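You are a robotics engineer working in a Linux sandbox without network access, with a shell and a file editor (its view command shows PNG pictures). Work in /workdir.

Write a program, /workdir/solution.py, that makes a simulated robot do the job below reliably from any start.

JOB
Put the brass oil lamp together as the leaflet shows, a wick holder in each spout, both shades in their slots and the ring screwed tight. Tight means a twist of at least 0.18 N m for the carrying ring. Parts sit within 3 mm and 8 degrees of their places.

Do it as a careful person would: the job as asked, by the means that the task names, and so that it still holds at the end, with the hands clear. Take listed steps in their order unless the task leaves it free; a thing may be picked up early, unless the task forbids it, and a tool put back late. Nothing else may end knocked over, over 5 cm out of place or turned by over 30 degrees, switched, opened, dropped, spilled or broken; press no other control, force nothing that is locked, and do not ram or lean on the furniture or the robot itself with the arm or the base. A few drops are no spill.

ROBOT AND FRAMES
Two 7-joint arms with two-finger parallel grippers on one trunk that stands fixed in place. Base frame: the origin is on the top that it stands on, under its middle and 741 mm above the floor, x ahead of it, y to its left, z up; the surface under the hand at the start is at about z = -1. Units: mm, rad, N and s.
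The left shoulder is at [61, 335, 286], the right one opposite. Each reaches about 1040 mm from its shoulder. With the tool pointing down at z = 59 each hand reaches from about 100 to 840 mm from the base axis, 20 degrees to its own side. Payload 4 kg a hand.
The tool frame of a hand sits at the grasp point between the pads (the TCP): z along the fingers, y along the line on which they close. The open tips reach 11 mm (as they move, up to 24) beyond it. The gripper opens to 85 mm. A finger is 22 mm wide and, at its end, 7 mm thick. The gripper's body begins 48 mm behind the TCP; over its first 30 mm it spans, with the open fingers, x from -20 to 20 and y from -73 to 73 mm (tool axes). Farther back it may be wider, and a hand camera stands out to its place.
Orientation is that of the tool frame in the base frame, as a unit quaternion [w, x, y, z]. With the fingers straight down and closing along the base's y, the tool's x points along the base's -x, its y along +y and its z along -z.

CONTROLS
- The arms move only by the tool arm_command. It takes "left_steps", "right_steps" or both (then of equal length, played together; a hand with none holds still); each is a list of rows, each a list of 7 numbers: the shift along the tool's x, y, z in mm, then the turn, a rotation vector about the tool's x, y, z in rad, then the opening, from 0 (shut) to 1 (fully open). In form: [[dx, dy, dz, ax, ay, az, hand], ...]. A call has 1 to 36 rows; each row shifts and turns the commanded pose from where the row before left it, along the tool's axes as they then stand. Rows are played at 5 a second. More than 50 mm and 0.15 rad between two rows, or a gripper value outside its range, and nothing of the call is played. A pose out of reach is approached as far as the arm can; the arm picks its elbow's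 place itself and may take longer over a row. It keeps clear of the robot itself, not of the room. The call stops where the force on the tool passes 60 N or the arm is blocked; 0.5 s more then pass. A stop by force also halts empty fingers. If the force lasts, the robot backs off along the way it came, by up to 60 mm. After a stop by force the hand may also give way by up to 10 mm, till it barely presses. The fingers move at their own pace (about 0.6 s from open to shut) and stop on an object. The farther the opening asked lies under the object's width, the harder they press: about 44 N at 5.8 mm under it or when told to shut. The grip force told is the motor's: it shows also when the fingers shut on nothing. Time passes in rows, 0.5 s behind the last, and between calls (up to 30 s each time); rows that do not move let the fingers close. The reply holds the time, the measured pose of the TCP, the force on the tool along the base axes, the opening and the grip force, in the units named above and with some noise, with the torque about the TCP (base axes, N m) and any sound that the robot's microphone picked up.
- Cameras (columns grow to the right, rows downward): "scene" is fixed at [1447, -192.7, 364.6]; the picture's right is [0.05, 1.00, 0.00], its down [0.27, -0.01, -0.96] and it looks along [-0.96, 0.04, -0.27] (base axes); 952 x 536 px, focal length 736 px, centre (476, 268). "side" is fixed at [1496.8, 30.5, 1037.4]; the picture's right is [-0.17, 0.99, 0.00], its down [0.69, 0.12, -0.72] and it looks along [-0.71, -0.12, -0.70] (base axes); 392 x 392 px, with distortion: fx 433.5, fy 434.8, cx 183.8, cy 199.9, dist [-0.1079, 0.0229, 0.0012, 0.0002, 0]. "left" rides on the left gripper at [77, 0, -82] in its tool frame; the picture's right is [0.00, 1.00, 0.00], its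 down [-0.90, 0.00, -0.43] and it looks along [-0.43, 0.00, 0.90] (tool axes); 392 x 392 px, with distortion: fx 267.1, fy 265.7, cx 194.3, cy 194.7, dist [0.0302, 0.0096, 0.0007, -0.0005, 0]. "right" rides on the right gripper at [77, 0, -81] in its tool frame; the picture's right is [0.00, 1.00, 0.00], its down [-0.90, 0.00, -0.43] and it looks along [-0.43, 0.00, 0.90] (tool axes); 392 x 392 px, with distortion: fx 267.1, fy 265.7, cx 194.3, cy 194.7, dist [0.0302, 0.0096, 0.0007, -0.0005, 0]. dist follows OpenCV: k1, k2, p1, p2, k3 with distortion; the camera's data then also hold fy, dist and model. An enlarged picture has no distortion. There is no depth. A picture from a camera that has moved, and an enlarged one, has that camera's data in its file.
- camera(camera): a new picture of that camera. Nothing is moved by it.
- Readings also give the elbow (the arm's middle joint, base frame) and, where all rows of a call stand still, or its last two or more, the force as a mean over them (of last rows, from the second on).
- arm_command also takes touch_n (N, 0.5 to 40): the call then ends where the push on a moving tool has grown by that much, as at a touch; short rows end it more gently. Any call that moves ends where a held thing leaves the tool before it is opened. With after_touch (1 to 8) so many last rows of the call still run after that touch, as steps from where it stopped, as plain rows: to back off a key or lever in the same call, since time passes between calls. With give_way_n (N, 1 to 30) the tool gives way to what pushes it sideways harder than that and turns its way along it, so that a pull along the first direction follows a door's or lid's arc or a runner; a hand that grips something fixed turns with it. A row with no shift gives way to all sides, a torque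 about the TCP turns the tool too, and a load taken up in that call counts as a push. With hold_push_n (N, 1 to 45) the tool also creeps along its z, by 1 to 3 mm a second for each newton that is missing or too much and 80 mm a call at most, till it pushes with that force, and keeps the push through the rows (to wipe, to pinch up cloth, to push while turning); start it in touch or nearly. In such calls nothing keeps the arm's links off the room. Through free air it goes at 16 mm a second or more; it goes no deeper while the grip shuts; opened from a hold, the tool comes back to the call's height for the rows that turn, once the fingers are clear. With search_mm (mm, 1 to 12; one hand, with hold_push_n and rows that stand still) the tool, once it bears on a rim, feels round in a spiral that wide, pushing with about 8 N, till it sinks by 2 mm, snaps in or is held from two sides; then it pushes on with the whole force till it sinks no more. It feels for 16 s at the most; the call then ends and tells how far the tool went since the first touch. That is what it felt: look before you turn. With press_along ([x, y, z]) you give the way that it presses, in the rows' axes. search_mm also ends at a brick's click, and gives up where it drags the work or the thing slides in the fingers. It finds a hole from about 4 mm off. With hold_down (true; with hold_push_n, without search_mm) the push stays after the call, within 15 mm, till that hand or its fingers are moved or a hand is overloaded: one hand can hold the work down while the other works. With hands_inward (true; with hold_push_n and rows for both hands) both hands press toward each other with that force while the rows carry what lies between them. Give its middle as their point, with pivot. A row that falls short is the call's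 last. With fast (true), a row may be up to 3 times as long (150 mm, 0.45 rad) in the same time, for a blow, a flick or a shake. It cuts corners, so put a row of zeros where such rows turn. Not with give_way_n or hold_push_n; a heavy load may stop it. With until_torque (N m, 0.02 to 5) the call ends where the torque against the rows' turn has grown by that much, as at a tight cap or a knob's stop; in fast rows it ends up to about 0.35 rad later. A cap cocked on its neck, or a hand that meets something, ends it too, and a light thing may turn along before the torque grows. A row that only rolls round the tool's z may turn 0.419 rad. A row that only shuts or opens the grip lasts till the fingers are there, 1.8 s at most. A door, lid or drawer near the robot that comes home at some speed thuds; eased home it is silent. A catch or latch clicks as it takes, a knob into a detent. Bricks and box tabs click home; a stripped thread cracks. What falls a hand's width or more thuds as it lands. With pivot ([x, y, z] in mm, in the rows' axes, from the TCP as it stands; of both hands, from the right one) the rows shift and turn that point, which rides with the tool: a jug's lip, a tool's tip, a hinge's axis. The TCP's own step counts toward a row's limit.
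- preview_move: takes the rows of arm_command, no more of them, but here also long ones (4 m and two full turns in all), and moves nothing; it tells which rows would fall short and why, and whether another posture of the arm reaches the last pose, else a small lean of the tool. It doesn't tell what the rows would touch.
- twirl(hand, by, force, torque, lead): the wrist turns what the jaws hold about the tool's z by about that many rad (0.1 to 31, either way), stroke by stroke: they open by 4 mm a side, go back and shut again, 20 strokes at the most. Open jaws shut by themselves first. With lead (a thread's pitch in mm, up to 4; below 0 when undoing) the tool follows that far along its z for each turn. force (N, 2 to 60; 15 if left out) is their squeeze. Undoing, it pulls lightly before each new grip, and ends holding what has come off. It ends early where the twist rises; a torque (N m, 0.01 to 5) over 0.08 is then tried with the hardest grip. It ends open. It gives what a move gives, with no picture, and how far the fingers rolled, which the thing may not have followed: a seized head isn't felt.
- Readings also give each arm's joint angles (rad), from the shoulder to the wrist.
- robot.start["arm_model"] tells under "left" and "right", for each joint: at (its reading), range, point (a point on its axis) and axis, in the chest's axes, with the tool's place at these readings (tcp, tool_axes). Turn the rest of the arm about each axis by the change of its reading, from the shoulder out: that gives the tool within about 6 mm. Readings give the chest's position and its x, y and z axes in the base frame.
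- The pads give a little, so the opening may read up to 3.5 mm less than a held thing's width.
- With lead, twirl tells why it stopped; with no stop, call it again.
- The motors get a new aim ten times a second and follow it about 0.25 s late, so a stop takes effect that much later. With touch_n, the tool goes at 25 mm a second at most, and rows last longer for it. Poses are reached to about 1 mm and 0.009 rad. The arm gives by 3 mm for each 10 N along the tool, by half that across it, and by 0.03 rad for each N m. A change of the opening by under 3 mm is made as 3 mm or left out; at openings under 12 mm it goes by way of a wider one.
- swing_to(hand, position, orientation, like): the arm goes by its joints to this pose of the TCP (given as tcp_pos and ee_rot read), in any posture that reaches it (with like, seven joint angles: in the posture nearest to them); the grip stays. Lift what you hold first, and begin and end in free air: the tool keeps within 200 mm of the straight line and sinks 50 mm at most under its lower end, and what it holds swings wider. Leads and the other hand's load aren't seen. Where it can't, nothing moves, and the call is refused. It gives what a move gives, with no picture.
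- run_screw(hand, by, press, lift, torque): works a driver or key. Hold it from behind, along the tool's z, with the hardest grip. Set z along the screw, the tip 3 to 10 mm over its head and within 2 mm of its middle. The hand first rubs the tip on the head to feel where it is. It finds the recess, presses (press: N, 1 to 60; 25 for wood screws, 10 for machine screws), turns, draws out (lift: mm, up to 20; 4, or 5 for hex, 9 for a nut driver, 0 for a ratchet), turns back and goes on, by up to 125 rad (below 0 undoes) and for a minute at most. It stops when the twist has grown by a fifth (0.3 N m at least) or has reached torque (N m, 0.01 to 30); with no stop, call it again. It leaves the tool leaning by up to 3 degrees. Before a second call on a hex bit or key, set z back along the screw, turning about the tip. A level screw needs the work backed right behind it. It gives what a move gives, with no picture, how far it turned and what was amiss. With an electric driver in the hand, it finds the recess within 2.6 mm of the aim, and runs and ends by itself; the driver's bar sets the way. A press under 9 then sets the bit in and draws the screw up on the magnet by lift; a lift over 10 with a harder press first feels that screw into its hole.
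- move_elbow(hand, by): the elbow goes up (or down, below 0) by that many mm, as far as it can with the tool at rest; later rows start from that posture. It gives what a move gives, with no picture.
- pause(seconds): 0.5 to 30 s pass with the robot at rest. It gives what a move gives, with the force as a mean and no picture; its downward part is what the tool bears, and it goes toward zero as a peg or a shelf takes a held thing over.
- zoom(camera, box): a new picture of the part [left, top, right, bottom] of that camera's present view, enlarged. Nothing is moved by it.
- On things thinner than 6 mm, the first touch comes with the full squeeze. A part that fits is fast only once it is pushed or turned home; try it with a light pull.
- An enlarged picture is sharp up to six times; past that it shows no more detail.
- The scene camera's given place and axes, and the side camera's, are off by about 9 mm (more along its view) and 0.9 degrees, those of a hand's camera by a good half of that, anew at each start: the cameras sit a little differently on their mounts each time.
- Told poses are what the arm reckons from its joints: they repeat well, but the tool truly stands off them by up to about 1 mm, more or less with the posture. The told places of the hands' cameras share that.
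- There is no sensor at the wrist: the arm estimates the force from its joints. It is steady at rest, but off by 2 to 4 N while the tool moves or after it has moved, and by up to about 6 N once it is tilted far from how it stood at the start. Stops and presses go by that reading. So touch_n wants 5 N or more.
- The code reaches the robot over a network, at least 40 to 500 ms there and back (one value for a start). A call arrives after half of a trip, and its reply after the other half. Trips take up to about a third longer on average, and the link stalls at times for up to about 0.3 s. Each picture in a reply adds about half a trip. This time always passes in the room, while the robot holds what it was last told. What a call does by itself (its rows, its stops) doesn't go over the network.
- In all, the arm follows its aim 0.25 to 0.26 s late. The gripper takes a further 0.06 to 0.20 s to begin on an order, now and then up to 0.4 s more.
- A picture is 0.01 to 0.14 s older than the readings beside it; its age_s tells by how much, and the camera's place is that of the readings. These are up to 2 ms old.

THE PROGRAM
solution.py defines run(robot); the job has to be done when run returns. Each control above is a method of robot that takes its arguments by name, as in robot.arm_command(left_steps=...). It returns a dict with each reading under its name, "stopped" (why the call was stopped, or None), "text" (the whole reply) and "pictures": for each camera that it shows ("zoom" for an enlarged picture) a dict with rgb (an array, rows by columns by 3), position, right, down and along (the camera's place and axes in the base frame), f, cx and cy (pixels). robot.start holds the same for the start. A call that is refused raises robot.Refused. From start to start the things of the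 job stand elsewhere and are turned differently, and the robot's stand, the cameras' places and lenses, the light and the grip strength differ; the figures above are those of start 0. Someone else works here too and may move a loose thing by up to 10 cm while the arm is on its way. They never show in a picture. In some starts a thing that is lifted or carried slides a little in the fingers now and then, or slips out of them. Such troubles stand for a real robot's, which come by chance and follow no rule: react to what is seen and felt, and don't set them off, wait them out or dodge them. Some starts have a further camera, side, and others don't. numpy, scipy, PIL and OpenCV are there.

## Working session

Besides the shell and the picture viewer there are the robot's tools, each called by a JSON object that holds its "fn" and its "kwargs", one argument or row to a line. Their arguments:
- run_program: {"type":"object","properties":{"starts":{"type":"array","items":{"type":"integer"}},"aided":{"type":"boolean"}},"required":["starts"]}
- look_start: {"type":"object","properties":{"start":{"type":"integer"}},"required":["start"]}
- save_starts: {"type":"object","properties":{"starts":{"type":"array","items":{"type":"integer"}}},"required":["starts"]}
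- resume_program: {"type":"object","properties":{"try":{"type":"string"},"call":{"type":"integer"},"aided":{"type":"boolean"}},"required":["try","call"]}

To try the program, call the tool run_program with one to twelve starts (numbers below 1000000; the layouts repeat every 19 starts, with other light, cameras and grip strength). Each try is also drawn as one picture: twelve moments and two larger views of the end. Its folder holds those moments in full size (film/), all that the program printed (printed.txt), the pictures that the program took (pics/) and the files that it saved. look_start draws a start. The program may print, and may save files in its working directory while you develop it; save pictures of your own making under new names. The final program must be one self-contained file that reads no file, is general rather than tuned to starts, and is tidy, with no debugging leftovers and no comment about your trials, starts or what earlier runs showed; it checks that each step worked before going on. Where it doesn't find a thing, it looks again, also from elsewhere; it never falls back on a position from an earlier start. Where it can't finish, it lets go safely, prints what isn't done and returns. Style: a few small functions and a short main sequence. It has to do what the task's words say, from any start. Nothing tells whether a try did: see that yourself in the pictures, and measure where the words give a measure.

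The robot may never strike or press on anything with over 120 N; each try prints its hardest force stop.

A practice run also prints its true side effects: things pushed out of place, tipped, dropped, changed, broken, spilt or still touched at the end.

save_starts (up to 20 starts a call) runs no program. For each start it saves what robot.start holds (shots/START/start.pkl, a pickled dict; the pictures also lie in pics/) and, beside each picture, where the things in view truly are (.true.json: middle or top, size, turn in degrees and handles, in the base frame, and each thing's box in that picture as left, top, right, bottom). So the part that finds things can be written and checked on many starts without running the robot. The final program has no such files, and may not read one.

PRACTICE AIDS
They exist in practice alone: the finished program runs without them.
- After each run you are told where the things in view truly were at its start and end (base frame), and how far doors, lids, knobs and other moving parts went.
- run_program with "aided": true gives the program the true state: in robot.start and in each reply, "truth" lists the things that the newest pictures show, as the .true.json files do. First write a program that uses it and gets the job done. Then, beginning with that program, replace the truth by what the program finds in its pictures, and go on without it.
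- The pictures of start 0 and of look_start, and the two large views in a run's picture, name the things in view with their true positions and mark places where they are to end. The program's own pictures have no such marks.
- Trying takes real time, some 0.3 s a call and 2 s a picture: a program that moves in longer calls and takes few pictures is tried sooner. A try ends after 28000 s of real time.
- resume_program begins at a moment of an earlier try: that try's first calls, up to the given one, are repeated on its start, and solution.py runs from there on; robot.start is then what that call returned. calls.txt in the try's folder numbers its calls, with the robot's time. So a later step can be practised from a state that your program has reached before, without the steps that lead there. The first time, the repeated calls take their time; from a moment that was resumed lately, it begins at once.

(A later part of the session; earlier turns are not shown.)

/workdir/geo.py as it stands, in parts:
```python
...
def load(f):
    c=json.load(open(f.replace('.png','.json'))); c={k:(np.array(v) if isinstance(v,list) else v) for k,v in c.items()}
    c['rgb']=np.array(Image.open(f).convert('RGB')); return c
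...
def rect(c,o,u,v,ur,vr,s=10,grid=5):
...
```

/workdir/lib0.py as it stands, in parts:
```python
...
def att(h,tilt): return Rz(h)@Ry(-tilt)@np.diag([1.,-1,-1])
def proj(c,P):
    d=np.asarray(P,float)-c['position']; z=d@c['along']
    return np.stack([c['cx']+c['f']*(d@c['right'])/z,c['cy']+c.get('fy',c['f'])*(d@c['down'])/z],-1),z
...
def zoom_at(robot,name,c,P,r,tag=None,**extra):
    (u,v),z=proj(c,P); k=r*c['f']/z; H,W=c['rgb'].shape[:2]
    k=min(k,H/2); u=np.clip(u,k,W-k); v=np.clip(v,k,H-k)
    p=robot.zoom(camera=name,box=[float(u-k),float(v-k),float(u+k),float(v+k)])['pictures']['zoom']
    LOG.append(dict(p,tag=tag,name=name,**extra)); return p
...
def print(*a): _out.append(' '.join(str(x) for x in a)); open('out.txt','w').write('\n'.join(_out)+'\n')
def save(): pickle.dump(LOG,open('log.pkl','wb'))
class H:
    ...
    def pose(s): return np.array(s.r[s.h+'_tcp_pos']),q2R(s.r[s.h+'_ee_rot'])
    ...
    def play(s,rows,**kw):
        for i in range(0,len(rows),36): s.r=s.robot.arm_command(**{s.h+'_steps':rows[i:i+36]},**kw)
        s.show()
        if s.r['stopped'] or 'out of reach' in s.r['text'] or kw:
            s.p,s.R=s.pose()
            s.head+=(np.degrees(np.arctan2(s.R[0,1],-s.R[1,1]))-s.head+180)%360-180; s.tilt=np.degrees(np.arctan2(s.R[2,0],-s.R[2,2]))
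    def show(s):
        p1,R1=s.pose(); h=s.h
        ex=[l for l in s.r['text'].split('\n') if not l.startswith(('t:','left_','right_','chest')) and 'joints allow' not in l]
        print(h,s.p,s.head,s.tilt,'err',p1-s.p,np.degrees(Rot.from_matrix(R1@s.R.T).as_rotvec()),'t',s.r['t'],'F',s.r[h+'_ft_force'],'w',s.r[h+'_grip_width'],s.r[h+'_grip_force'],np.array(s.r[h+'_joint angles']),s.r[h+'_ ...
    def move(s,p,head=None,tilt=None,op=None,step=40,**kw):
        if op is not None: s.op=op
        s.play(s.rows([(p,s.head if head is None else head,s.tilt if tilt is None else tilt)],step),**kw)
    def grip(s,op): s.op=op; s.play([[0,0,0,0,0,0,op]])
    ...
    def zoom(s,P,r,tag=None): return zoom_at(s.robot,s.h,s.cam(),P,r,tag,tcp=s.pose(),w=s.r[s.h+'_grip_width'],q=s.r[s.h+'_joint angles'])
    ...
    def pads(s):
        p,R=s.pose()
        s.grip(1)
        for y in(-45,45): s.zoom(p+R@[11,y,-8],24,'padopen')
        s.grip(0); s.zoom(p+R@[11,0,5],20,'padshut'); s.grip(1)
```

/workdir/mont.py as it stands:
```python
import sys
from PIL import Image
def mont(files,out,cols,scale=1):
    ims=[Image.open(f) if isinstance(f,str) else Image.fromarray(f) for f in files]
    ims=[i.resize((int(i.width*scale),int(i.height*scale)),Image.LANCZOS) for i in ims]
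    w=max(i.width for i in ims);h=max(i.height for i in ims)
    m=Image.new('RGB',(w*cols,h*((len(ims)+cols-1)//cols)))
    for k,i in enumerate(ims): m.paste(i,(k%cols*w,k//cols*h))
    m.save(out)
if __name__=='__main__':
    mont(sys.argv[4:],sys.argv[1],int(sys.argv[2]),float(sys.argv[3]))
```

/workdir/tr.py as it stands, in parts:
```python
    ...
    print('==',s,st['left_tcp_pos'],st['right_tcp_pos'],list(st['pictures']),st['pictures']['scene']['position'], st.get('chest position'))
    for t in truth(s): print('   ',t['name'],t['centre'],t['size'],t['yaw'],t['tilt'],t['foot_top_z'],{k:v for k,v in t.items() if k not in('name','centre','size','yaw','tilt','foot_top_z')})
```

View /tmp/a.png

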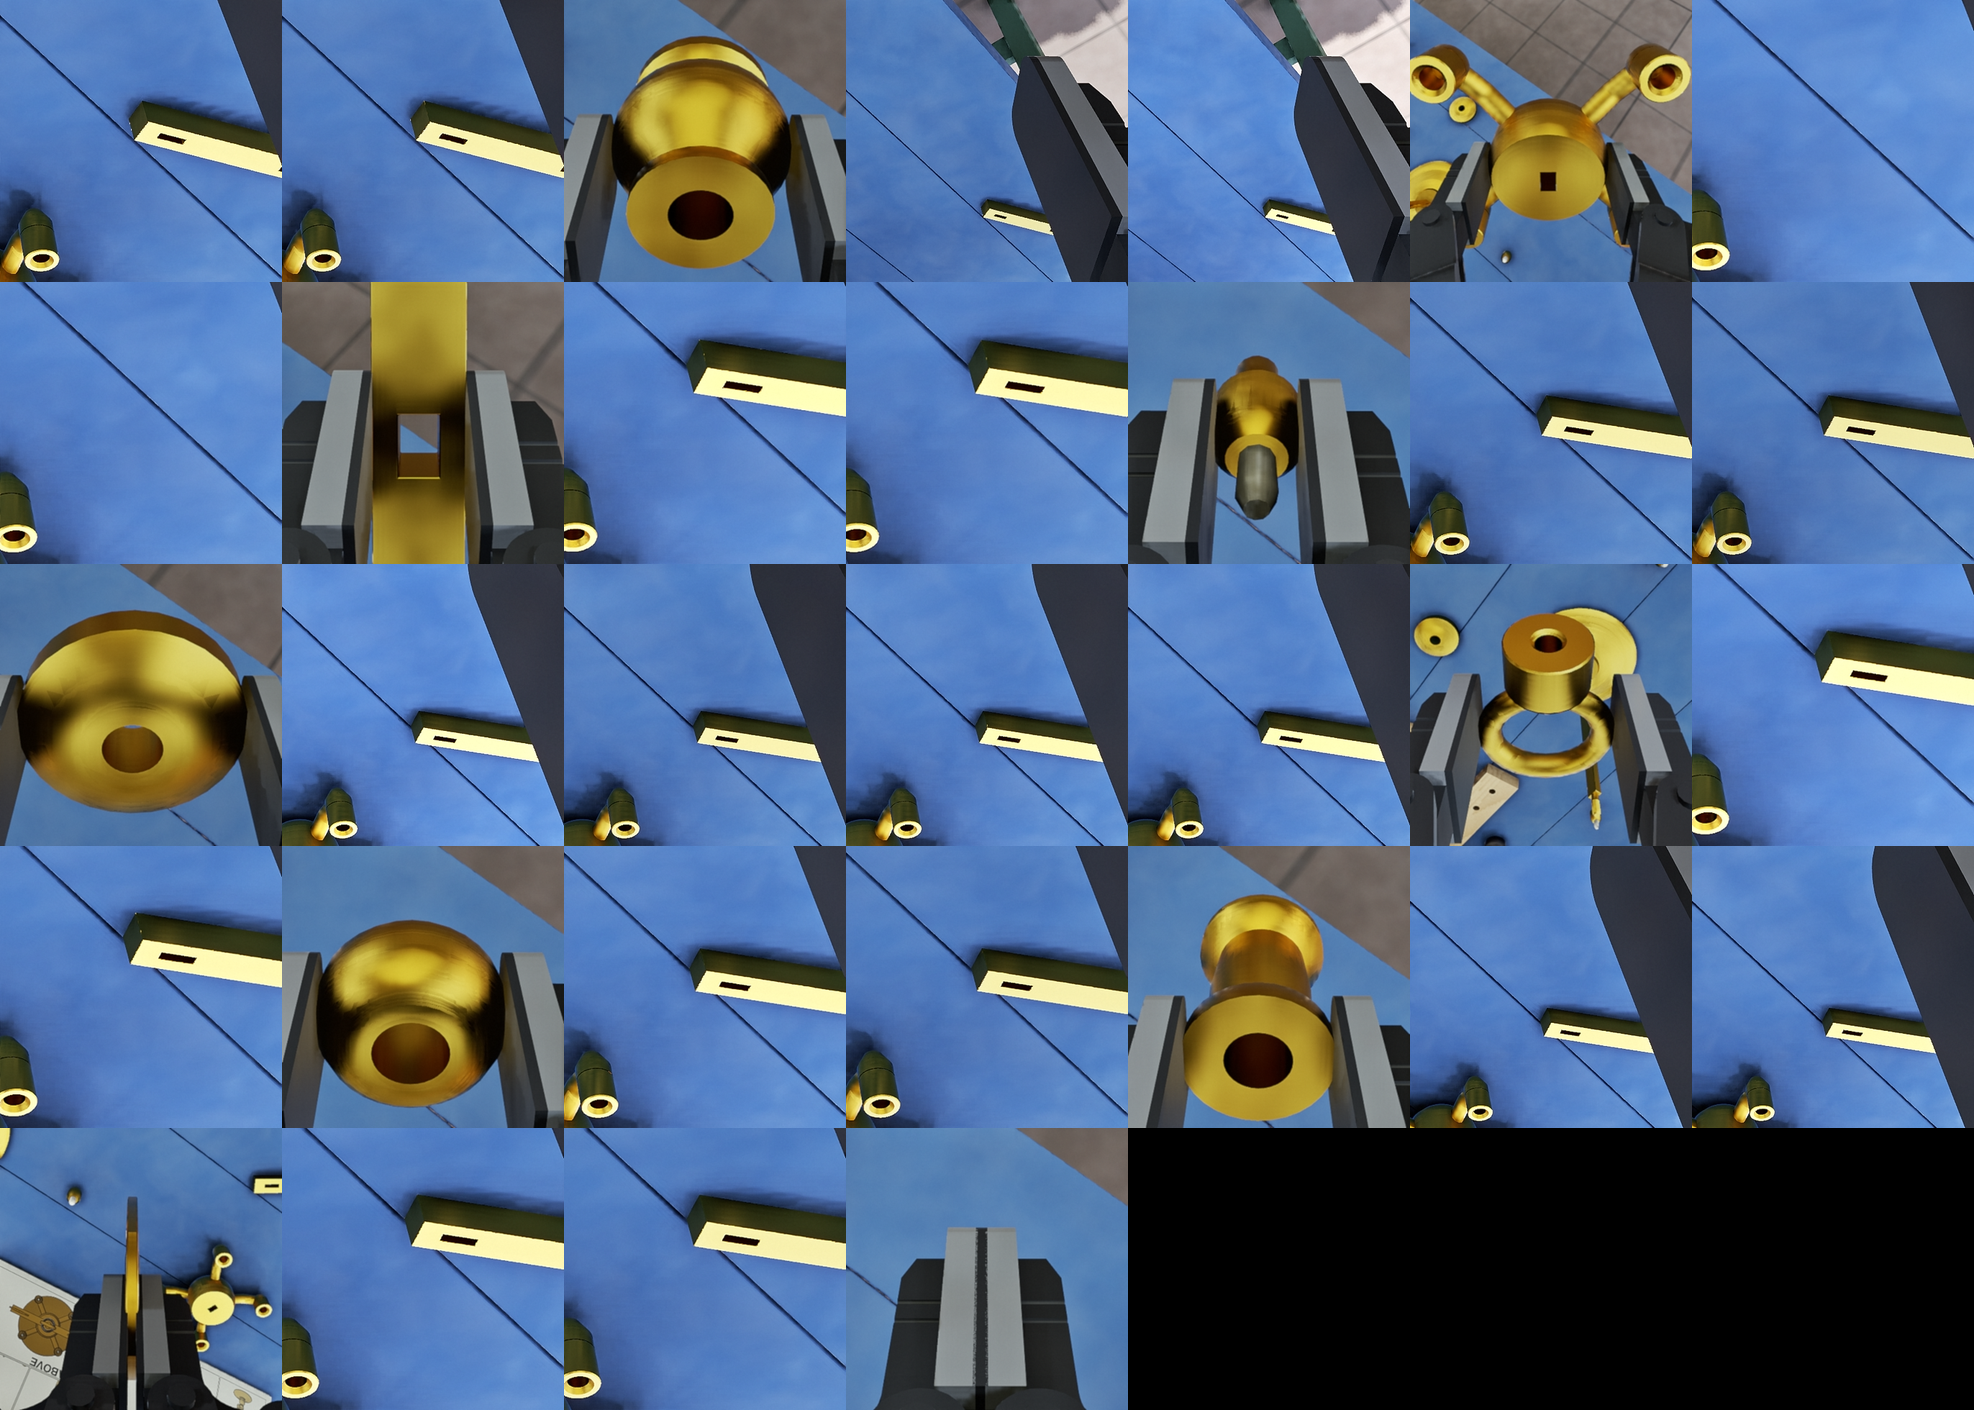

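```bash
cd /workdir; cat lib0.py - > solution.py <<'E'
def run(robot):
  try:
    a=H(robot,'right'); l=H(robot,'left'); sc=robot.start['pictures']['scene']
    z0=robot.start['truth'][0]['foot_top_z'][0]
    l.move([400,400,350])
    a.move([500,-280,330])
    a.r=robot.move_elbow(hand='right',by=200); a.show()
    a.move([550,-250,300],20,0)
    a.pads()
    Q=np.array([640,-200,min(sc['position'][2],400)]); hc=np.degrees(np.arctan2(*(sc['position']-Q)[1::-1]))
    up=np.array([0,0,1.])
    def pick(n,P,zt,op,head,tilt,r,views):
        P=np.array(P,float)+z0*up; R=att(head,tilt); T=P-R[:,2]*zt; print('==',n)
        a.move([*T[:2],290],head,tilt,op=op); a.move(T+[0,0,30]); a.move(T,step=10); a.grip(0); a.move([*T[:2],290])
        for h,t in views:
            a.move(Q-att(h+hc,t)[:,2]*zt,h+hc,t)
            zoom_at(robot,'scene',sc,Q,r,n,Q=Q,tcp=a.pose())
        a.zoom(a.p+a.R[:,2]*zt,r,'in '+n)
        return T
    def put(xy,zseat,zt,op,head,tilt,zfrom):
        R=att(head,tilt); T=np.array([*xy,z0+zseat])-R[:,2]*zt
        a.move([*T[:2],310],head,tilt); a.move(T+(zfrom-zseat)*up)
        for i in range(3):
            a.move([*a.p[:2],T[2]-3],step=4,touch_n=6)
            print('   above seat',a.p[2]-T[2])
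            a.zoom(a.p+a.R[:,2]*zt,20,'on')
            if a.p[2]<T[2]+4: break
            a.play([[0,0,0,0,0,0,0]]*3,hold_push_n=8,search_mm=2,press_along=(a.R.T@-up).tolist())
        a.grip(op); a.move([*a.p[:2],300])
        r=robot.camera(camera='scene'); print([(t['name'],t['centre'],t['yaw'],t['tilt'],t['foot_top_z']) for t in r['truth'] if abs(t['centre'][0]-407)<80 and abs(t['centre'][1]+155)<80])
    rod=np.array([407,-155.])
    pick('vase',[583,-25,23],8,.7,30,57,35,((90,57),(0,95))); put(rod,20+23,8,.6,-40,57,240)
    pick('ball',[317,-40,10],16,.6,50,45,30,((90,45),(0,85))); put(rod,62+10+22,16,.5,-40,45,225)
    pick('font',[690,-364,20],8,.9,37,30,70,((45,30),(0,70))); put(rod,82+20,8,.8,-36,30,235)
    pick('wick',[459,63,20],12,.4,50,0,28,((90,0),(0,50))); put(rod+63*np.array([np.cos(.157),np.sin(.157)]),118+8,12,.3,9,0,150)
    pick('cover',[440,6,5],15,.8,-70,20,35,((90,20),(0,60))); put(rod,118+5,15,.7,-36,20,220)
    pick('arm',[816,-222,6],15,.4,-7,30,28,((0,85),)); put(rod,132+6,15,.35,-36,30,222)
    pick('spool',[300,143,38],12,.55,60,20,40,((90,20),(0,60))); put(rod,144+38,12,.5,30,20,254)
    T=pick('ring',[392,75,5],18,.7,56,0,45,((90,0),(0,70),(135,0)))
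    a.move([*T[:2],290],56,0); a.move(T+up); a.grip(.7); a.move(T+290*up)
    pick('shade',[279,65,55],10,.3,-16,0,45,((90,0),)); put(rod+75*np.array([np.cos(-.628),np.sin(-.628)]),133+50,10,.2,-36,0,205)
  finally: save()
E
```

```text
(no output)
```

{"fn": "run_program", "kwargs": {
  "starts": [19],
  "aided": true
}}

```text
start 19: the program ran to its end; ended at 422 s after 195 calls; force stops 0; side effects: none; picture: runs/007_start19/film.png
truly, at the start (base frame, mm): lamp foot middle [407.0, -155.0, 101.0], turned 144.0 degrees; vase turning middle [583.0, -25.0, 17.0], turned 152.0 degrees; ball turning middle [317.0, -40.0, 6.0], turned -113.0 degrees; oil font middle [690.0, -364.0, 14.0], turned -143.0 degrees; wick holder middle [161.0, -184.0, 14.0], turned -129.0 degrees; wick holder middle [537.0, -231.0, 14.0], turned -129.0 degrees; wick holder middle [459.0, 63.0, 14.0], turned -48.0 degrees; wick holder middle [330.0, -213.0, 14.0], turned 72.0 degrees; font cover middle [440.0, 6.0, 3.0], turned -46.0 degrees; shade arm middle [816.0, -222.0, 2.0], turned -7.0 degrees; lamp shade middle [279.0, 65.0, 35.0], turned 164.0 degrees; lamp shade middle [210.0, 85.0, 35.0], turned 164.0 degrees; spool turning middle [300.0, 143.0, 16.0], turned -132.0 degrees; wooden collar middle [82.0, -39.0, 2.0], turned 155.0 degrees; carrying ring middle [388.0, 69.0, 4.0], turned -34.0 degrees; oil lamp leaflet middle [563.0, -509.0, 129.0], turned 147.0 degrees
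truly, at the end (base frame, mm): lamp foot middle [397.0, -188.0, 101.0], turned 148.0 degrees; vase turning middle [397.0, -189.0, 39.0], turned 95.0 degrees; ball turning middle [317.0, -40.0, 6.0], turned -113.0 degrees; oil font middle [706.0, -358.0, 14.0], turned -139.0 degrees; wick holder middle [161.0, -184.0, 14.0], turned -129.0 degrees; wick holder middle [537.0, -231.0, 14.0], turned -129.0 degrees; wick holder middle [459.0, 63.0, 14.0], turned -48.0 degrees; wick holder middle [330.0, -213.0, 14.0], turned 72.0 degrees; font cover middle [440.0, 6.0, 3.0], turned -46.0 degrees; shade arm middle [460.0, -76.0, 4.0], turned -24.0 degrees; lamp shade middle [279.0, 65.0, 35.0], turned 164.0 degrees; lamp shade middle [210.0, 85.0, 35.0], turned 164.0 degrees; spool turning middle [300.0, 143.0, 16.0], turned -132.0 degrees; wooden collar middle [82.0, -39.0, 2.0], turned 155.0 degrees; carrying ring middle [388.0, 69.0, 4.0], turned -34.0 degrees; oil lamp leaflet middle [589.0, -461.0, 129.0], turned 133.0 degrees
```

```bash
cd /workdir; R=runs/007_start19; python3 -c "
import sys,re
for l in open('$R/out.txt'):
    m=re.match(r'(\w+) (\[.*?\]) (\S+) (\S+) err (\[.*?\]).* t (\S+) F (\[.*?\]) w (\S+) (\S+) \[.*?\] \S+ (.*)$',l.strip())
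    if not m: print(l.strip()[-260:])
    elif len(m[10])>2: print(m[5],m[6],m[7],m[8],m[9],m[10][:300])
"; python3 - <<'E'
import pickle,numpy as np
from geo import *
from mont import mont
L=pickle.load(open('runs/007_start19/log.pkl','rb'))
ims=[]
for c in L:
    if c['name']=='scene':
        d=c['Q']-c['position']; d/=np.linalg.norm(d); u=np.cross(d,[0,0,1]); u/=np.linalg.norm(u); v=np.cross(u,d)
        r=75 if c['tag']=='font' else 50 if c['tag'] in('shade','ring','spool') else 30
        ims.append(rect(c,c['Q'],u,v,(-r,r),(-r,r),225/r))
mont(ims,'/tmp/a.png',4)
print(d)
E
```

```text
[-0.5 -0.2  0. ] 8.1 [0.8, 0.0, -0.1] 85.1 0.0 ['right hand out of reach, approached as far as the arm can: row 1']
== vase
[ 0.51 -1.05  0.74] 23.0 [-0.3, 0.0, 0.9] 59.3 0.1 ['the right wrist leant on something, up to 10 N']
[ 0.31 -1.45  0.74] 24.3 [-0.3, -2.7, 1.7] 59.3 0.0 ['the right wrist leant on something, up to 8 N']
[-0.39 -0.65  0.74] 26.8 [0.7, -2.8, 1.0] 39.1 41.8 ['the right wrist leant on something, up to 4 N']
[ -0.46   0.29 193.64] 45.8 [-1.2, -1.3, 0.6] 39.1 41.8 ["stopped in row 3 (right hand): the force on the tool changed by as much as was asked; the commanded pose now lies on the row's line, as far along as the tool got"]
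above seat 190.64288771987978
[ -3.1  -5.4 -79.6] 57.3 [-0.3, -1.8, -1.2] 39.1 41.8 ['the right tool went since the first touch: [-3.0, -5.1, -79.9]']
[ 0.6  -0.3   5.54] 64.0 [-1.3, -1.0, -0.5] 39.1 41.9 ["stopped in row 29 (right hand): the force on the tool changed by as much as was asked; the commanded pose now lies on the row's line, as far along as the tool got"]
above seat 2.5428877198797792
[('lamp foot', [404.0, -161.0, 101.0], 145.0, 0, [-4.0, 206.0]), ('vase turning', [405.0, -161.0, 39.0], 82.0, 0, [18.0, 60.0]), ('wick holder', [330.0, -213.0, 14.0], 72.0, 0, [-4.0, 33.0])]
== ball
[ -0.03   0.87 200.69] 74.6 [0.0, 0.3, 0.3] 51.1 0.1 ['right hand out of reach, approached as far as the arm can: row 2 (row 2: joint 4 at its end (1 is at the shoulder); short by 29.0 mm and 0.0 rad)']
[ -0.03   0.87 230.69] 75.5 [0.1, 0.4, 0.3] 51.1 0.0 ['right hand out of reach, approached as far as the arm can: row 1 (row 1: joint 4 at its end (1 is at the shoulder); short by 9.0 mm and 0.0 rad)']
[-126.5    61.8   -34.01] 83.2 [1.3, -0.2, -0.4] 0.0 33.7 ['right hand out of reach, approached as far as the arm can: row 7 (row 7: joint 6, 7 at its end (1 is at the shoulder); short by 31.0 mm and 0.07 rad)', 'the right upper arm leant on something, up to 10 N']
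[ 91.47 -22.07  25.4 ] 89.2 [0.1, -1.8, 0.1] 0.0 33.7 ['right hand out of reach, approached as far as the arm can: row 5 (row 5: joint 1 at its end (1 is at the shoulder); short by 8.0 mm and 0.035 rad)']
[ 91.47 -22.87 103.29] 90.0 [-0.1, -1.4, -0.1] 0.0 34.1 ['right hand out of reach, approached as far as the arm can: row 1 (row 1: joint 1 at its end (1 is at the shoulder); short by 34.0 mm and 0.0 rad)']
[  0.6   -3.2  226.89] 92.4 [0.1, -1.9, 0.8] 0.0 33.7 ['right hand out of reach, approached as far as the arm can: row 3 (row 3: joint 1 at its end (1 is at the shoulder); short by 6.0 mm and 0.017 rad)']
above seat 223.88629150101522
[-0.4 -1.  -3.1] 105.3 [-0.1, -1.5, 0.9] 0.0 33.6 ['right hand out of reach, approached as far as the arm can: row 2, 3 (row 2: joint 1 at its end (1 is at the shoulder); short by 0.0 mm and 0.0 rad)']
[  0.8   -1.5  218.99] 107.2 [0.5, -2.1, 0.7] 0.0 33.5 ['right hand out of reach, approached as far as the arm can: row 2 (row 2: joint 1 at its end (1 is at the shoulder); short by 5.0 mm and 0.0 rad)']
above seat 215.98629150101524
[-0.1 -1.  -2.6] 120.2 [0.7, -2.2, 1.4] 0.0 33.6 ['right hand out of reach, approached as far as the arm can: row 2, 3 (row 2: joint 1 at its end (1 is at the shoulder); short by 0.0 mm and 0.0 rad)']
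[  0.7   -2.1  212.89] 122.1 [0.5, -2.5, 0.9] 0.0 33.3 ['right hand out of reach, approached as far as the arm can: row 2 (row 2: joint 1 at its end (1 is at the shoulder); short by 5.0 mm and 0.0 rad)']
above seat 209.88629150101522
[ 1.1 -1.  -5.5] 135.0 [-0.6, -2.3, -0.5] 0.0 34.4 ['right hand out of reach, approached as far as the arm can: row 2, 3 (row 2: joint 1 at its end (1 is at the shoulder); short by 0.0 mm and 0.0 rad)']
[0.  0.  5.7] 137.1 [-0.7, -2.4, -0.4] 42.4 0.0 ['right hand out of reach, approached as far as the arm can: row 1 (row 1: joint 1 at its end (1 is at the shoulder); short by 6.0 mm and 0.035 rad)']
[('lamp foot', [404.0, -161.0, 101.0], 145.0, 0, [-4.0, 206.0]), ('vase turning', [405.0, -161.0, 39.0], 82.0, 0, [18.0, 60.0]), ('wick holder', [330.0, -213.0, 14.0], 72.0, 0, [-4.0, 33.0])]
== font
[-6.61  6.11  0.5 ] 140.7 [-0.5, -0.5, 0.8] 76.4 0.0 ['right hand out of reach, approached as far as the arm can: row 9 (row 9: joint 7 at its end (1 is at the shoulder); short by 9.0 mm and 0.035 rad)']
[ 6.69 -1.29 20.57] 144.1 [0.3, -0.4, -0.1] 76.4 0.1 ['the right forearm leant on something, up to 71 N', 'hardest press of base, trunk or arm so far: 70 N', 'stops so far: 1', 'stopped in row 3 (right hand): the arm was blocked (forearm on something outside); the commanded pose is now the measured one']
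[-0.1  0.6  2.6] 145.8 [0.4, 1.0, 4.0] 48.8 39.9 ['hardest press of base, trunk or arm so far: 70 N', 'stops so far: 1']
[   4.59   -1.29 -177.9 ] 147.0 [-0.4, -1.5, 0.4] 0.0 29.3 ['hardest press of base, trunk or arm so far: 70 N', 'stops so far: 1', 'stopped in row 3 (right hand): the held thing left the tool; the commanded pose is now the measured one']
[-0.5   1.15  0.17] 149.3 [-0.3, -1.2, -0.4] 0.0 30.1 ['hardest press of base, trunk or arm so far: 70 N', 'stops so far: 1']
[-0.19  0.93  0.16] 151.9 [-1.2, -0.5, -1.7] 0.0 29.8 ['hardest press of base, trunk or arm so far: 70 N', 'stops so far: 1']
[-0.16  1.25  0.3 ] 154.7 [0.7, 0.1, 0.4] 0.0 30.1 ['hardest press of base, trunk or arm so far: 70 N', 'stops so far: 1']
[-0.56  1.05 -1.03] 155.7 [-1.6, 0.3, 0.7] 0.0 29.8 ['hardest press of base, trunk or arm so far: 70 N', 'stops so far: 1']
[ -0.56   1.55 127.47] 157.2 [-2.2, 4.0, 0.0] 0.0 29.7 ['hardest press of base, trunk or arm so far: 70 N', 'stops so far: 1', "stopped in row 4 (right hand): the force on the tool changed by as much as was asked; the commanded pose now lies on the row's line, as far along as the tool got"]
above seat 124.47179676972449
[ 1.5  0.8 -5.2] 174.8 [-4.2, 0.1, 7.2] 0.0 30.2 ['the right tool went since the first touch: [1.2, 0.9, -5.3]', 'hardest press of base, trunk or arm so far: 70 N', 'stops so far: 1']
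[  0.    -0.1  122.27] 175.8 [-1.8, 0.4, 0.4] 0.0 29.9 ['hardest press of base, trunk or arm so far: 70 N', 'stops so far: 1', "stopped in row 2 (right hand): the force on the tool changed by as much as was asked; the commanded pose now lies on the row's line, as far along as the tool got"]
above seat 119.27179676972447
[ 1.1  1.4 -0.7] 193.4 [-1.7, 0.8, 7.0] 0.0 29.8 ['the right tool went since the first touch: [0.8, 1.1, -0.5]', 'hardest press of base, trunk or arm so far: 70 N', 'stops so far: 1']
[  0.1    1.3  120.07] 194.6 [-0.8, 2.6, 1.3] 0.0 30.1 ['hardest press of base, trunk or arm so far: 70 N', 'stops so far: 1', "stopped in row 3 (right hand): the force on the tool changed by as much as was asked; the commanded pose now lies on the row's line, as far along as the tool got"]
above seat 117.07179676972449
[ 2.3  0.7 -7.5] 203.5 [1.4, 1.3, -0.3] 0.0 29.7 ['right hand out of reach, approached as far as the arm can: row 3 (row 3: joint 1 at its end (1 is at the shoulder); short by 0.0 mm and 0.0 rad)', 'the right tool went since the first touch: [2.5, 0.7, -7.6]', 'hardest press of base, trunk or arm so far: 70 N', 'stops so far: 1']
[0.1 1.3 0.2] 205.0 [1.9, 3.0, -0.9] 68.4 0.0 ['hardest press of base, trunk or arm so far: 70 N', 'stops so far: 1']
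[-1.6  0.8 -0.2] 206.3 [-0.8, -0.1, -1.0] 68.4 0.1 ['hardest press of base, trunk or arm so far: 70 N', 'stops so far: 1']
[('lamp foot', [403.0, -164.0, 101.0], 146.0, 0, [-4.0, 206.0]), ('vase turning', [403.0, -164.0, 39.0], 81.0, 0, [18.0, 60.0]), ('wick holder', [330.0, -213.0, 14.0], 72.0, 0, [-4.0, 33.0])]
== wick
[-19.7 -75.4   2. ] 208.9 [-1.1, -0.3, -0.5] 34.4 0.0 ['right hand out of reach, approached as far as the arm can: row 8 (row 8: joint 1 at its end (1 is at the shoulder); short by 7.0 mm and 0.052 rad)', 'hardest press of base, trunk or arm so far: 70 N', 'stops so far: 1']
[-18.4 -73.2 222.9] 209.8 [-1.3, 0.0, -1.1] 34.4 0.1 ['right hand out of reach, approached as far as the arm can: row 1 (row 1: joint 1 at its end (1 is at the shoulder); short by 24.0 mm and 0.0 rad)', 'hardest press of base, trunk or arm so far: 70 N', 'stops so far: 1']
[-17.2 -73.1 249.8] 210.6 [-1.4, 0.8, -0.8] 34.4 0.1 ['right hand out of reach, approached as far as the arm can: row 1 (row 1: joint 1 at its end (1 is at the shoulder); short by 7.0 mm and 0.0 rad)', 'hardest press of base, trunk or arm so far: 70 N', 'stops so far: 1']
[0. 0. 0.] 211.9 [-1.4, 0.7, -0.7] 0.0 30.3 ['hardest press of base, trunk or arm so far: 70 N', 'stops so far: 1']
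[-16.5 -72.1 -11. ] 212.8 [-2.1, 0.2, -1.1] 0.0 30.1 ['right hand out of reach, approached as far as the arm can: row 1 (row 1: joint 1 at its end (1 is at the shoulder); short by 37.0 mm and 0.0 rad)', 'hardest press of base, trunk or arm so far: 70 N', 'stops so far: 1']
[-85.5  80.2 -46.6] 214.7 [-0.2, -0.4, 0.9] 0.0 30.3 ['right hand out of reach, approached as far as the arm can: row 6 (row 6: joint 6, 7 at its end (1 is at the shoulder); short by 8.0 mm and 0.035 rad)', 'hardest press of base, trunk or arm so far: 70 N', 'stops so far: 1']
[-0.72  0.6   1.29] 217.6 [-1.4, -0.1, 0.4] 0.0 30.4 ['hardest press of base, trunk or arm so far: 70 N', 'stops so far: 1']
[-0.23  0.65  0.7 ] 220.3 [-0.8, -1.5, 0.1] 0.0 29.4 ['hardest press of base, trunk or arm so far: 70 N', 'stops so far: 1']
[ 0.17  0.55 -0.4 ] 221.8 [0.1, 1.0, 0.5] 0.0 29.7 ['hardest press of base, trunk or arm so far: 70 N', 'stops so far: 1']
[0.57 0.15 0.  ] 223.9 [-0.7, 1.0, 1.9] 0.0 29.9 ['hardest press of base, trunk or arm so far: 70 N', 'stops so far: 1']
above seat -3.0
[-0.1  0.  -0.2] 225.4 [-0.9, 1.3, 2.1] 26.0 0.0 ['hardest press of base, trunk or arm so far: 70 N', 'stops so far: 1']
[ 0.9 -0.3 -0.7] 227.8 [-0.7, -0.3, 0.6] 26.0 0.1 ['hardest press of base, trunk or arm so far: 70 N', 'stops so far: 1']
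[('lamp foot', [403.0, -164.0, 101.0], 146.0, 0, [-4.0, 206.0]), ('vase turning', [403.0, -164.0, 39.0], 81.0, 0, [18.0, 60.0]), ('wick holder', [330.0, -213.0, 14.0], 72.0, 0, [-4.0, 33.0])]
== cover
[ 17.05 -72.82   5.5 ] 230.2 [-1.3, 0.2, 0.1] 68.4 0.1 ['right hand out of reach, approached as far as the arm can: row 7 (row 7: joint 1 at its end (1 is at the shoulder); short by 14.0 mm and 0.122 rad)', 'hardest press of base, trunk or arm so far: 70 N', 'stops so far: 1']
[ 17.35 -72.32 246.8 ] 231.8 [-0.9, 0.5, -0.5] 68.4 0.1 ['right hand out of reach, approached as far as the arm can: row 1 (row 1: joint 1 at its end (1 is at the shoulder); short by 33.0 mm and 0.017 rad)', 'hardest press of base, trunk or arm so far: 70 N', 'stops so far: 1']
[ 17.45 -72.02 276.3 ] 232.7 [-1.1, 0.1, -0.4] 68.4 0.1 ['right hand out of reach, approached as far as the arm can: row 1 (row 1: joint 1 at its end (1 is at the shoulder); short by 9.0 mm and 0.017 rad)', 'hardest press of base, trunk or arm so far: 70 N', 'stops so far: 1']
[ 0.6 -0.4 -0.3] 234.1 [-1.3, 0.2, -0.9] 0.0 24.0 ['hardest press of base, trunk or arm so far: 70 N', 'stops so far: 1']
[ 18.35 -71.12   2.5 ] 235.0 [-1.7, 0.2, -0.4] 0.0 24.0 ['right hand out of reach, approached as far as the arm can: row 1 (row 1: joint 1 at its end (1 is at the shoulder); short by 36.0 mm and 0.017 rad)', 'hardest press of base, trunk or arm so far: 70 N', 'stops so far: 1']
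[-50.73  39.93 -27.3 ] 238.2 [-0.3, 0.1, 0.2] 0.0 24.1 ['right hand out of reach, approached as far as the arm can: row 12 (row 12: joint 6, 7 at its end (1 is at the shoulder); short by 7.0 mm and 0.07 rad)', 'hardest press of base, trunk or arm so far: 70 N', 'stops so far: 1']
[0.18 0.07 0.5 ] 241.0 [0.1, -1.1, -0.1] 0.0 24.6 ['hardest press of base, trunk or arm so far: 70 N', 'stops so far: 1']
[-0.55  0.48  0.6 ] 243.7 [0.5, -0.8, 0.7] 0.0 24.4 ['hardest press of base, trunk or arm so far: 70 N', 'stops so far: 1']
[ 0.05 -0.22  0.4 ] 244.8 [-0.8, 0.4, 1.2] 0.0 24.1 ['hardest press of base, trunk or arm so far: 70 N', 'stops so far: 1']
[ 0.05  0.28 93.1 ] 246.3 [-0.3, -0.1, 0.5] 0.0 24.1 ['hardest press of base, trunk or arm so far: 70 N', 'stops so far: 1', "stopped in row 4 (right hand): the force on the tool changed by as much as was asked; the commanded pose now lies on the row's line, as far along as the tool got"]
above seat 90.10461068821138
[ 1.  -1.5  0. ] 263.8 [3.9, 5.3, 6.6] 0.0 24.2 ['the right tool went since the first touch: [1.3, -1.3, 0.2]', 'hardest press of base, trunk or arm so far: 70 N', 'stops so far: 1']
[ 0.6  1.7 93.2] 264.9 [-0.5, 0.4, 1.9] 0.0 24.1 ['hardest press of base, trunk or arm so far: 70 N', 'stops so far: 1', "stopped in row 2 (right hand): the force on the tool changed by as much as was asked; the commanded pose now lies on the row's line, as far along as the tool got"]
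above seat 90.2046106882114
[  2.2   4.2 -64.6] 274.1 [-0.4, 0.1, 1.6] 0.0 24.3 ['the right tool went since the first touch: [2.2, 4.2, -64.7]', 'hardest press of base, trunk or arm so far: 70 N', 'stops so far: 1', 'stopped in row 3 (right hand): it sank and bears again, or is held from two sides; the commanded pose is now the measured one']
[-0.1  0.  28.6] 275.3 [-0.8, -0.1, 1.3] 0.0 24.0 ['hardest press of base, trunk or arm so far: 70 N', 'stops so far: 1', "stopped in row 2 (right hand): the force on the tool changed by as much as was asked; the commanded pose now lies on the row's line, as far along as the tool got"]
above seat 25.60461068821138
[  0.    3.6 -79.7] 284.8 [0.8, 0.2, 0.9] 0.0 24.3 ['the right tool went since the first touch: [-0.2, 3.5, -79.7]', 'hardest press of base, trunk or arm so far: 70 N', 'stops so far: 1']
[-0.2  1.6 -0.1] 286.2 [-1.8, 2.7, 2.3] 60.0 0.1 ['hardest press of base, trunk or arm so far: 70 N', 'stops so far: 1']
[-1.  -1.4 -0.2] 288.1 [-0.6, -0.4, -0.6] 59.3 0.1 ['hardest press of base, trunk or arm so far: 70 N', 'stops so far: 1']
[('lamp foot', [397.0, -184.0, 101.0], 149.0, 0, [-4.0, 206.0]), ('vase turning', [396.0, -185.0, 39.0], 95.0, 0, [18.0, 60.0]), ('wick holder', [330.0, -213.0, 14.0], 72.0, 0, [-4.0, 33.0])]
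== arm
[-0.86 -1.71 -0.6 ] 291.4 [0.1, -1.9, -0.6] 34.4 0.2 ['hardest press of base, trunk or arm so far: 70 N', 'stops so far: 1']
[-0.26  0.49  0.31] 293.6 [0.0, -1.3, 0.0] 34.4 0.0 ['hardest press of base, trunk or arm so far: 70 N', 'stops so far: 1']
[0.84 1.29 6.71] 294.9 [-4.0, -1.3, 8.1] 34.4 1.0 ['hardest press of base, trunk or arm so far: 70 N', 'stops so far: 1']
[ 1.14 -0.21  7.71] 296.3 [-3.8, -2.9, 10.0] 16.0 42.2 ['hardest press of base, trunk or arm so far: 70 N', 'stops so far: 1']
[-1.26 -1.01 -0.9 ] 298.4 [0.0, 0.0, -4.0] 16.0 41.8 ['hardest press of base, trunk or arm so far: 70 N', 'stops so far: 1']
[ 0.13 -3.04 -0.51] 301.4 [-0.7, -0.9, -3.5] 16.0 41.3 ['hardest press of base, trunk or arm so far: 70 N', 'stops so far: 1']
[-1.23 -1.81 -0.9 ] 305.2 [-0.6, -1.3, -2.8] 16.0 41.6 ['hardest press of base, trunk or arm so far: 70 N', 'stops so far: 1']
[-0.63 -1.11 -1.19] 306.5 [-0.8, 0.4, -3.3] 16.0 42.0 ['hardest press of base, trunk or arm so far: 70 N', 'stops so far: 1']
[ 0.07 -2.41 43.11] 310.2 [-0.6, -0.3, -2.4] 16.0 41.7 ['right hand out of reach, approached as far as the arm can: row 12 (row 12: joint 1 at its end (1 is at the shoulder); short by 5.0 mm and 0.0 rad)', 'hardest press of base, trunk or arm so far: 70 N', 'stops so far: 1']
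above seat 40.109618943233414
[ 0.5 -0.5 -3.6] 323.1 [-0.7, 0.6, -2.5] 16.0 41.8 ['right hand out of reach, approached as far as the arm can: row 2, 3 (row 2: joint 1 at its end (1 is at the shoulder); short by 0.0 mm and 0.0 rad)', 'hardest press of base, trunk or arm so far: 70 N', 'stops so far: 1']
[ 0.3  -0.5  39.11] 323.9 [-0.9, 0.5, -2.8] 16.0 41.8 ['right hand out of reach, approached as far as the arm can: row 1 (row 1: joint 1 at its end (1 is at the shoulder); short by 5.0 mm and 0.017 rad)', 'hardest press of base, trunk or arm so far: 70 N', 'stops so far: 1']
above seat 36.109618943233414
[ 0.7 -0.3 -5.5] 336.9 [-0.7, 0.5, -2.1] 16.0 41.6 ['right hand out of reach, approached as far as the arm can: row 3 (row 3: joint 1 at its end (1 is at the shoulder); short by 0.0 mm and 0.0 rad)', 'hardest press of base, trunk or arm so far: 70 N', 'stops so far: 1']
[ 0.    0.   33.61] 337.8 [-0.6, 0.5, -2.1] 16.0 41.8 ['right hand out of reach, approached as far as the arm can: row 1 (row 1: joint 1 at its end (1 is at the shoulder); short by 5.0 mm and 0.017 rad)', 'hardest press of base, trunk or arm so far: 70 N', 'stops so far: 1']
above seat 30.609618943233414
[ 1.6 -1.  -6.1] 350.7 [-1.0, 0.2, -2.1] 16.0 41.5 ['right hand out of reach, approached as far as the arm can: row 3 (row 3: joint 1 at its end (1 is at the shoulder); short by 0.0 mm and 0.0 rad)', 'hardest press of base, trunk or arm so far: 70 N', 'stops so far: 1']
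[0.9 2.2 0.5] 351.7 [0.9, 2.7, -0.8] 29.3 0.1 ['heard: thud', 'hardest press of base, trunk or arm so far: 70 N', 'stops so far: 1']
[-1.4  0.7  0.1] 353.2 [-0.2, -1.0, 0.6] 29.6 0.1 ['hardest press of base, trunk or arm so far: 70 N', 'stops so far: 1']
[('lamp foot', [396.0, -185.0, 101.0], 149.0, 0, [-4.0, 206.0]), ('vase turning', [395.0, -186.0, 39.0], 95.0, 0, [18.0, 60.0]), ('wick holder', [330.0, -213.0, 14.0], 72.0, 0, [-4.0, 33.0]), ('shade arm', [460.0, -76.0, 4.0], -24.0, 90, [-4.0, 12.0])]
== spool
[  50.45 -143.55    4.5 ] 355.6 [-0.6, -0.7, 1.0] 46.7 0.0 ['right hand out of reach, approached as far as the arm can: row 7 (row 7: joint 1 at its end (1 is at the shoulder); short by 9.0 mm and 0.052 rad)', 'hardest press of base, trunk or arm so far: 70 N', 'stops so far: 1']
[  50.65 -143.55  218.82] 356.4 [-0.4, -0.7, 1.0] 46.7 0.1 ['right hand out of reach, approached as far as the arm can: row 1 (row 1: joint 1 at its end (1 is at the shoulder); short by 37.0 mm and 0.0 rad)', 'hardest press of base, trunk or arm so far: 70 N', 'stops so far: 1']
[  50.95 -142.45  247.72] 357.3 [0.4, -1.5, 0.5] 46.7 0.1 ['right hand out of reach, approached as far as the arm can: row 1 (row 1: joint 1 at its end (1 is at the shoulder); short by 9.0 mm and 0.0 rad)', 'hardest press of base, trunk or arm so far: 70 N', 'stops so far: 1']
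[ 0.1 -0.2  0. ] 358.6 [0.6, -1.1, 0.8] 0.0 33.2 ['hardest press of base, trunk or arm so far: 70 N', 'stops so far: 1']
[  50.85 -141.25    4.6 ] 359.5 [1.1, -1.7, 0.7] 0.0 33.6 ['right hand out of reach, approached as far as the arm can: row 1 (row 1: joint 1 at its end (1 is at the shoulder); short by 37.0 mm and 0.017 rad)', 'hardest press of base, trunk or arm so far: 70 N', 'stops so far: 1']
[-91.08  62.6  -28.58] 362.5 [-1.0, 1.1, -0.6] 0.0 34.2 ['right hand out of reach, approached as far as the arm can: row 7 (row 7: joint 6, 7 at its end (1 is at the shoulder); short by 5.0 mm and 0.017 rad)', 'hardest press of base, trunk or arm so far: 70 N', 'stops so far: 1']
[-0.52 -0.44  0.  ] 365.5 [0.2, -1.5, -0.5] 0.0 34.0 ['hardest press of base, trunk or arm so far: 70 N', 'stops so far: 1']
[-0.75  0.45  0.7 ] 368.1 [-0.5, 0.2, 0.2] 0.0 33.9 ['hardest press of base, trunk or arm so far: 70 N', 'stops so far: 1']
[-1.45  0.65 -0.38] 369.3 [0.1, 0.2, -0.7] 0.0 33.1 ['hardest press of base, trunk or arm so far: 70 N', 'stops so far: 1']
[-1.25 -0.45  4.02] 374.0 [-0.7, -1.7, 0.9] 0.0 34.2 ['hardest press of base, trunk or arm so far: 70 N', 'stops so far: 1', "stopped in row 19 (right hand): the force on the tool changed by as much as was asked; the commanded pose now lies on the row's line, as far along as the tool got"]
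above seat 1.0236885505691191
[-0.8  2.  -0.2] 375.5 [-3.0, 2.1, -1.4] 42.4 0.1 ['hardest press of base, trunk or arm so far: 70 N', 'stops so far: 1']
[-0.7  0.1  0. ] 376.8 [-0.9, -0.7, -1.1] 42.8 0.1 ['hardest press of base, trunk or arm so far: 70 N', 'stops so far: 1']
[('lamp foot', [397.0, -188.0, 101.0], 148.0, 0, [-4.0, 206.0]), ('vase turning', [397.0, -189.0, 39.0], 95.0, 0, [18.0, 60.0]), ('wick holder', [330.0, -213.0, 14.0], 72.0, 0, [-4.0, 33.0]), ('shade arm', [460.0, -76.0, 4.0], -24.0, 90, [-4.0, 12.0])]
== ring
[  3.2 -75.6   4.4] 379.2 [0.4, -1.1, 1.0] 59.7 0.0 ['right hand out of reach, approached as far as the arm can: row 5 (row 5: joint 1 at its end (1 is at the shoulder); short by 38.0 mm and 0.087 rad)', 'hardest press of base, trunk or arm so far: 70 N', 'stops so far: 1']
[  3.4 -73.7 233.4] 380.1 [0.3, -1.5, 1.4] 59.7 0.1 ['right hand out of reach, approached as far as the arm can: row 1 (row 1: joint 1 at its end (1 is at the shoulder); short by 25.0 mm and 0.0 rad)', 'hardest press of base, trunk or arm so far: 70 N', 'stops so far: 1']
[  4.3 -72.6 261.7] 381.0 [0.5, -1.8, 1.4] 59.7 0.1 ['right hand out of reach, approached as far as the arm can: row 1 (row 1: joint 1 at its end (1 is at the shoulder); short by 8.0 mm and 0.0 rad)', 'hardest press of base, trunk or arm so far: 70 N', 'stops so far: 1']
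[-0.1  0.  -0.1] 382.2 [0.5, -1.8, 1.4] 0.0 33.7 ['hardest press of base, trunk or arm so far: 70 N', 'stops so far: 1']
[  4.2 -72.6  -9.4] 383.1 [0.5, -1.8, 1.4] 0.0 33.9 ['right hand out of reach, approached as far as the arm can: row 1 (row 1: joint 1 at its end (1 is at the shoulder); short by 37.0 mm and 0.017 rad)', 'hardest press of base, trunk or arm so far: 70 N', 'stops so far: 1']
[-126.3  103.3  -57. ] 385.2 [-1.0, -1.7, -0.5] 0.0 33.6 ['right hand out of reach, approached as far as the arm can: row 5 (row 5: joint 6, 7 at its end (1 is at the shoulder); short by 24.0 mm and 0.052 rad)', 'hardest press of base, trunk or arm so far: 70 N', 'stops so far: 1']
[-0.8  -0.56  0.94] 388.7 [-1.4, -0.3, -1.5] 0.0 33.9 ['hardest press of base, trunk or arm so far: 70 N', 'stops so far: 1']
[-4.7 -0.6 -2.6] 395.8 [-0.6, -0.2, 0.3] 0.0 33.6 ['right hand out of reach, approached as far as the arm can: row 17 (row 17: joint 1, 6 at its end (1 is at the shoulder); short by 2.0 mm and 0.07 rad)', 'hardest press of base, trunk or arm so far: 70 N', 'stops so far: 1']
[  90.4 -103.5   36.1] 399.3 [-1.1, -0.6, 1.1] 0.0 33.7 ['right hand out of reach, approached as far as the arm can: row 7 (row 7: joint 1 at its end (1 is at the shoulder); short by 28.0 mm and 0.07 rad)', 'hardest press of base, trunk or arm so far: 70 N', 'stops so far: 1']
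[ 81.6 -93.2 273. ] 400.4 [-0.9, 0.6, -0.6] 0.0 33.3 ['right hand out of reach, approached as far as the arm can: row 2 (row 2: joint 1 at its end (1 is at the shoulder); short by 39.0 mm and 0.017 rad)', 'hardest press of base, trunk or arm so far: 70 N', 'stops so far: 1']
[0.1 0.  0. ] 401.8 [-0.9, 0.5, -0.6] 60.0 0.0 ['hardest press of base, trunk or arm so far: 70 N', 'stops so far: 1']
[ 80.6 -91.3 -14.9] 402.7 [-0.5, 0.2, -1.2] 60.0 0.1 ['right hand out of reach, approached as far as the arm can: row 1 (row 1: joint 1 at its end (1 is at the shoulder); short by 30.0 mm and 0.0 rad)', 'hardest press of base, trunk or arm so far: 70 N', 'stops so far: 1']
== shade
[190.8 -80.2   4. ] 404.1 [-1.4, -0.8, -1.0] 25.3 0.1 ['right hand out of reach, approached as far as the arm can: row 1 (row 1: joint 1 at its end (1 is at the shoulder); short by 14.0 mm and 0.105 rad)', 'hardest press of base, trunk or arm so far: 70 N', 'stops so far: 1']
[168.7 -71.3 179. ] 405.1 [1.0, -1.0, -0.2] 25.3 0.1 ['right hand out of reach, approached as far as the arm can: row 2 (row 2: joint 1 at its end (1 is at the shoulder); short by 38.0 mm and 0.017 rad)', 'hardest press of base, trunk or arm so far: 70 N', 'stops so far: 1']
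[158.1 -66.6 194.4] 406.4 [0.8, 0.8, 0.5] 25.3 0.2 ['right hand out of reach, approached as far as the arm can: row 3 (row 3: joint 1 at its end (1 is at the shoulder); short by 12.0 mm and 0.0 rad)', 'hardest press of base, trunk or arm so far: 70 N', 'stops so far: 1']
[0.  0.  0.1] 407.5 [0.3, 0.7, 0.5] 0.0 32.6 ['hardest press of base, trunk or arm so far: 70 N', 'stops so far: 1']
[152.9 -64.7 -33.4] 408.4 [0.5, 0.3, 0.6] 0.0 32.5 ['right hand out of reach, approached as far as the arm can: row 1 (row 1: joint 1 at its end (1 is at the shoulder); short by 29.0 mm and 0.0 rad)', 'hardest press of base, trunk or arm so far: 70 N', 'stops so far: 1']
[-8.2  6.  -4.9] 410.7 [-0.4, -0.1, 0.2] 0.0 32.3 ['right hand out of reach, approached as far as the arm can: row 8 (row 8: joint 1, 6 at its end (1 is at the shoulder); short by 11.0 mm and 0.017 rad)', 'hardest press of base, trunk or arm so far: 70 N', 'stops so far: 1']
[ 0.01 -0.94  0.4 ] 415.3 [1.2, 1.0, 0.0] 0.0 32.7 ['hardest press of base, trunk or arm so far: 70 N', 'stops so far: 1']
[ 0.91 -0.34 -0.2 ] 416.7 [-0.7, -0.9, 0.3] 0.0 32.6 ['hardest press of base, trunk or arm so far: 70 N', 'stops so far: 1']
[ 0.81 -0.14 -0.6 ] 418.9 [-1.3, -1.3, 0.6] 0.0 32.5 ['hardest press of base, trunk or arm so far: 70 N', 'stops so far: 1']
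above seat -3.5999999999999943
[ 0.1 -0.1  0.2] 420.4 [-1.4, -1.4, 0.5] 16.7 0.1 ['hardest press of base, trunk or arm so far: 70 N', 'stops so far: 1']
[0.2 0.  0.7] 421.7 [-0.1, -0.2, 0.0] 16.7 0.0 ['hardest press of base, trunk or arm so far: 70 N', 'stops so far: 1']
[('lamp foot', [397.0, -188.0, 101.0], 148.0, 0, [-4.0, 206.0]), ('vase turning', [397.0, -189.0, 39.0], 95.0, 0, [18.0, 60.0]), ('wick holder', [330.0, -213.0, 14.0], 72.0, 0, [-4.0, 33.0]), ('shade arm', [460.0, -76.0, 4.0], -24.0, 90, [-4.0, 12.0])]
[-0.99903379 -0.04394865  0.        ]
```

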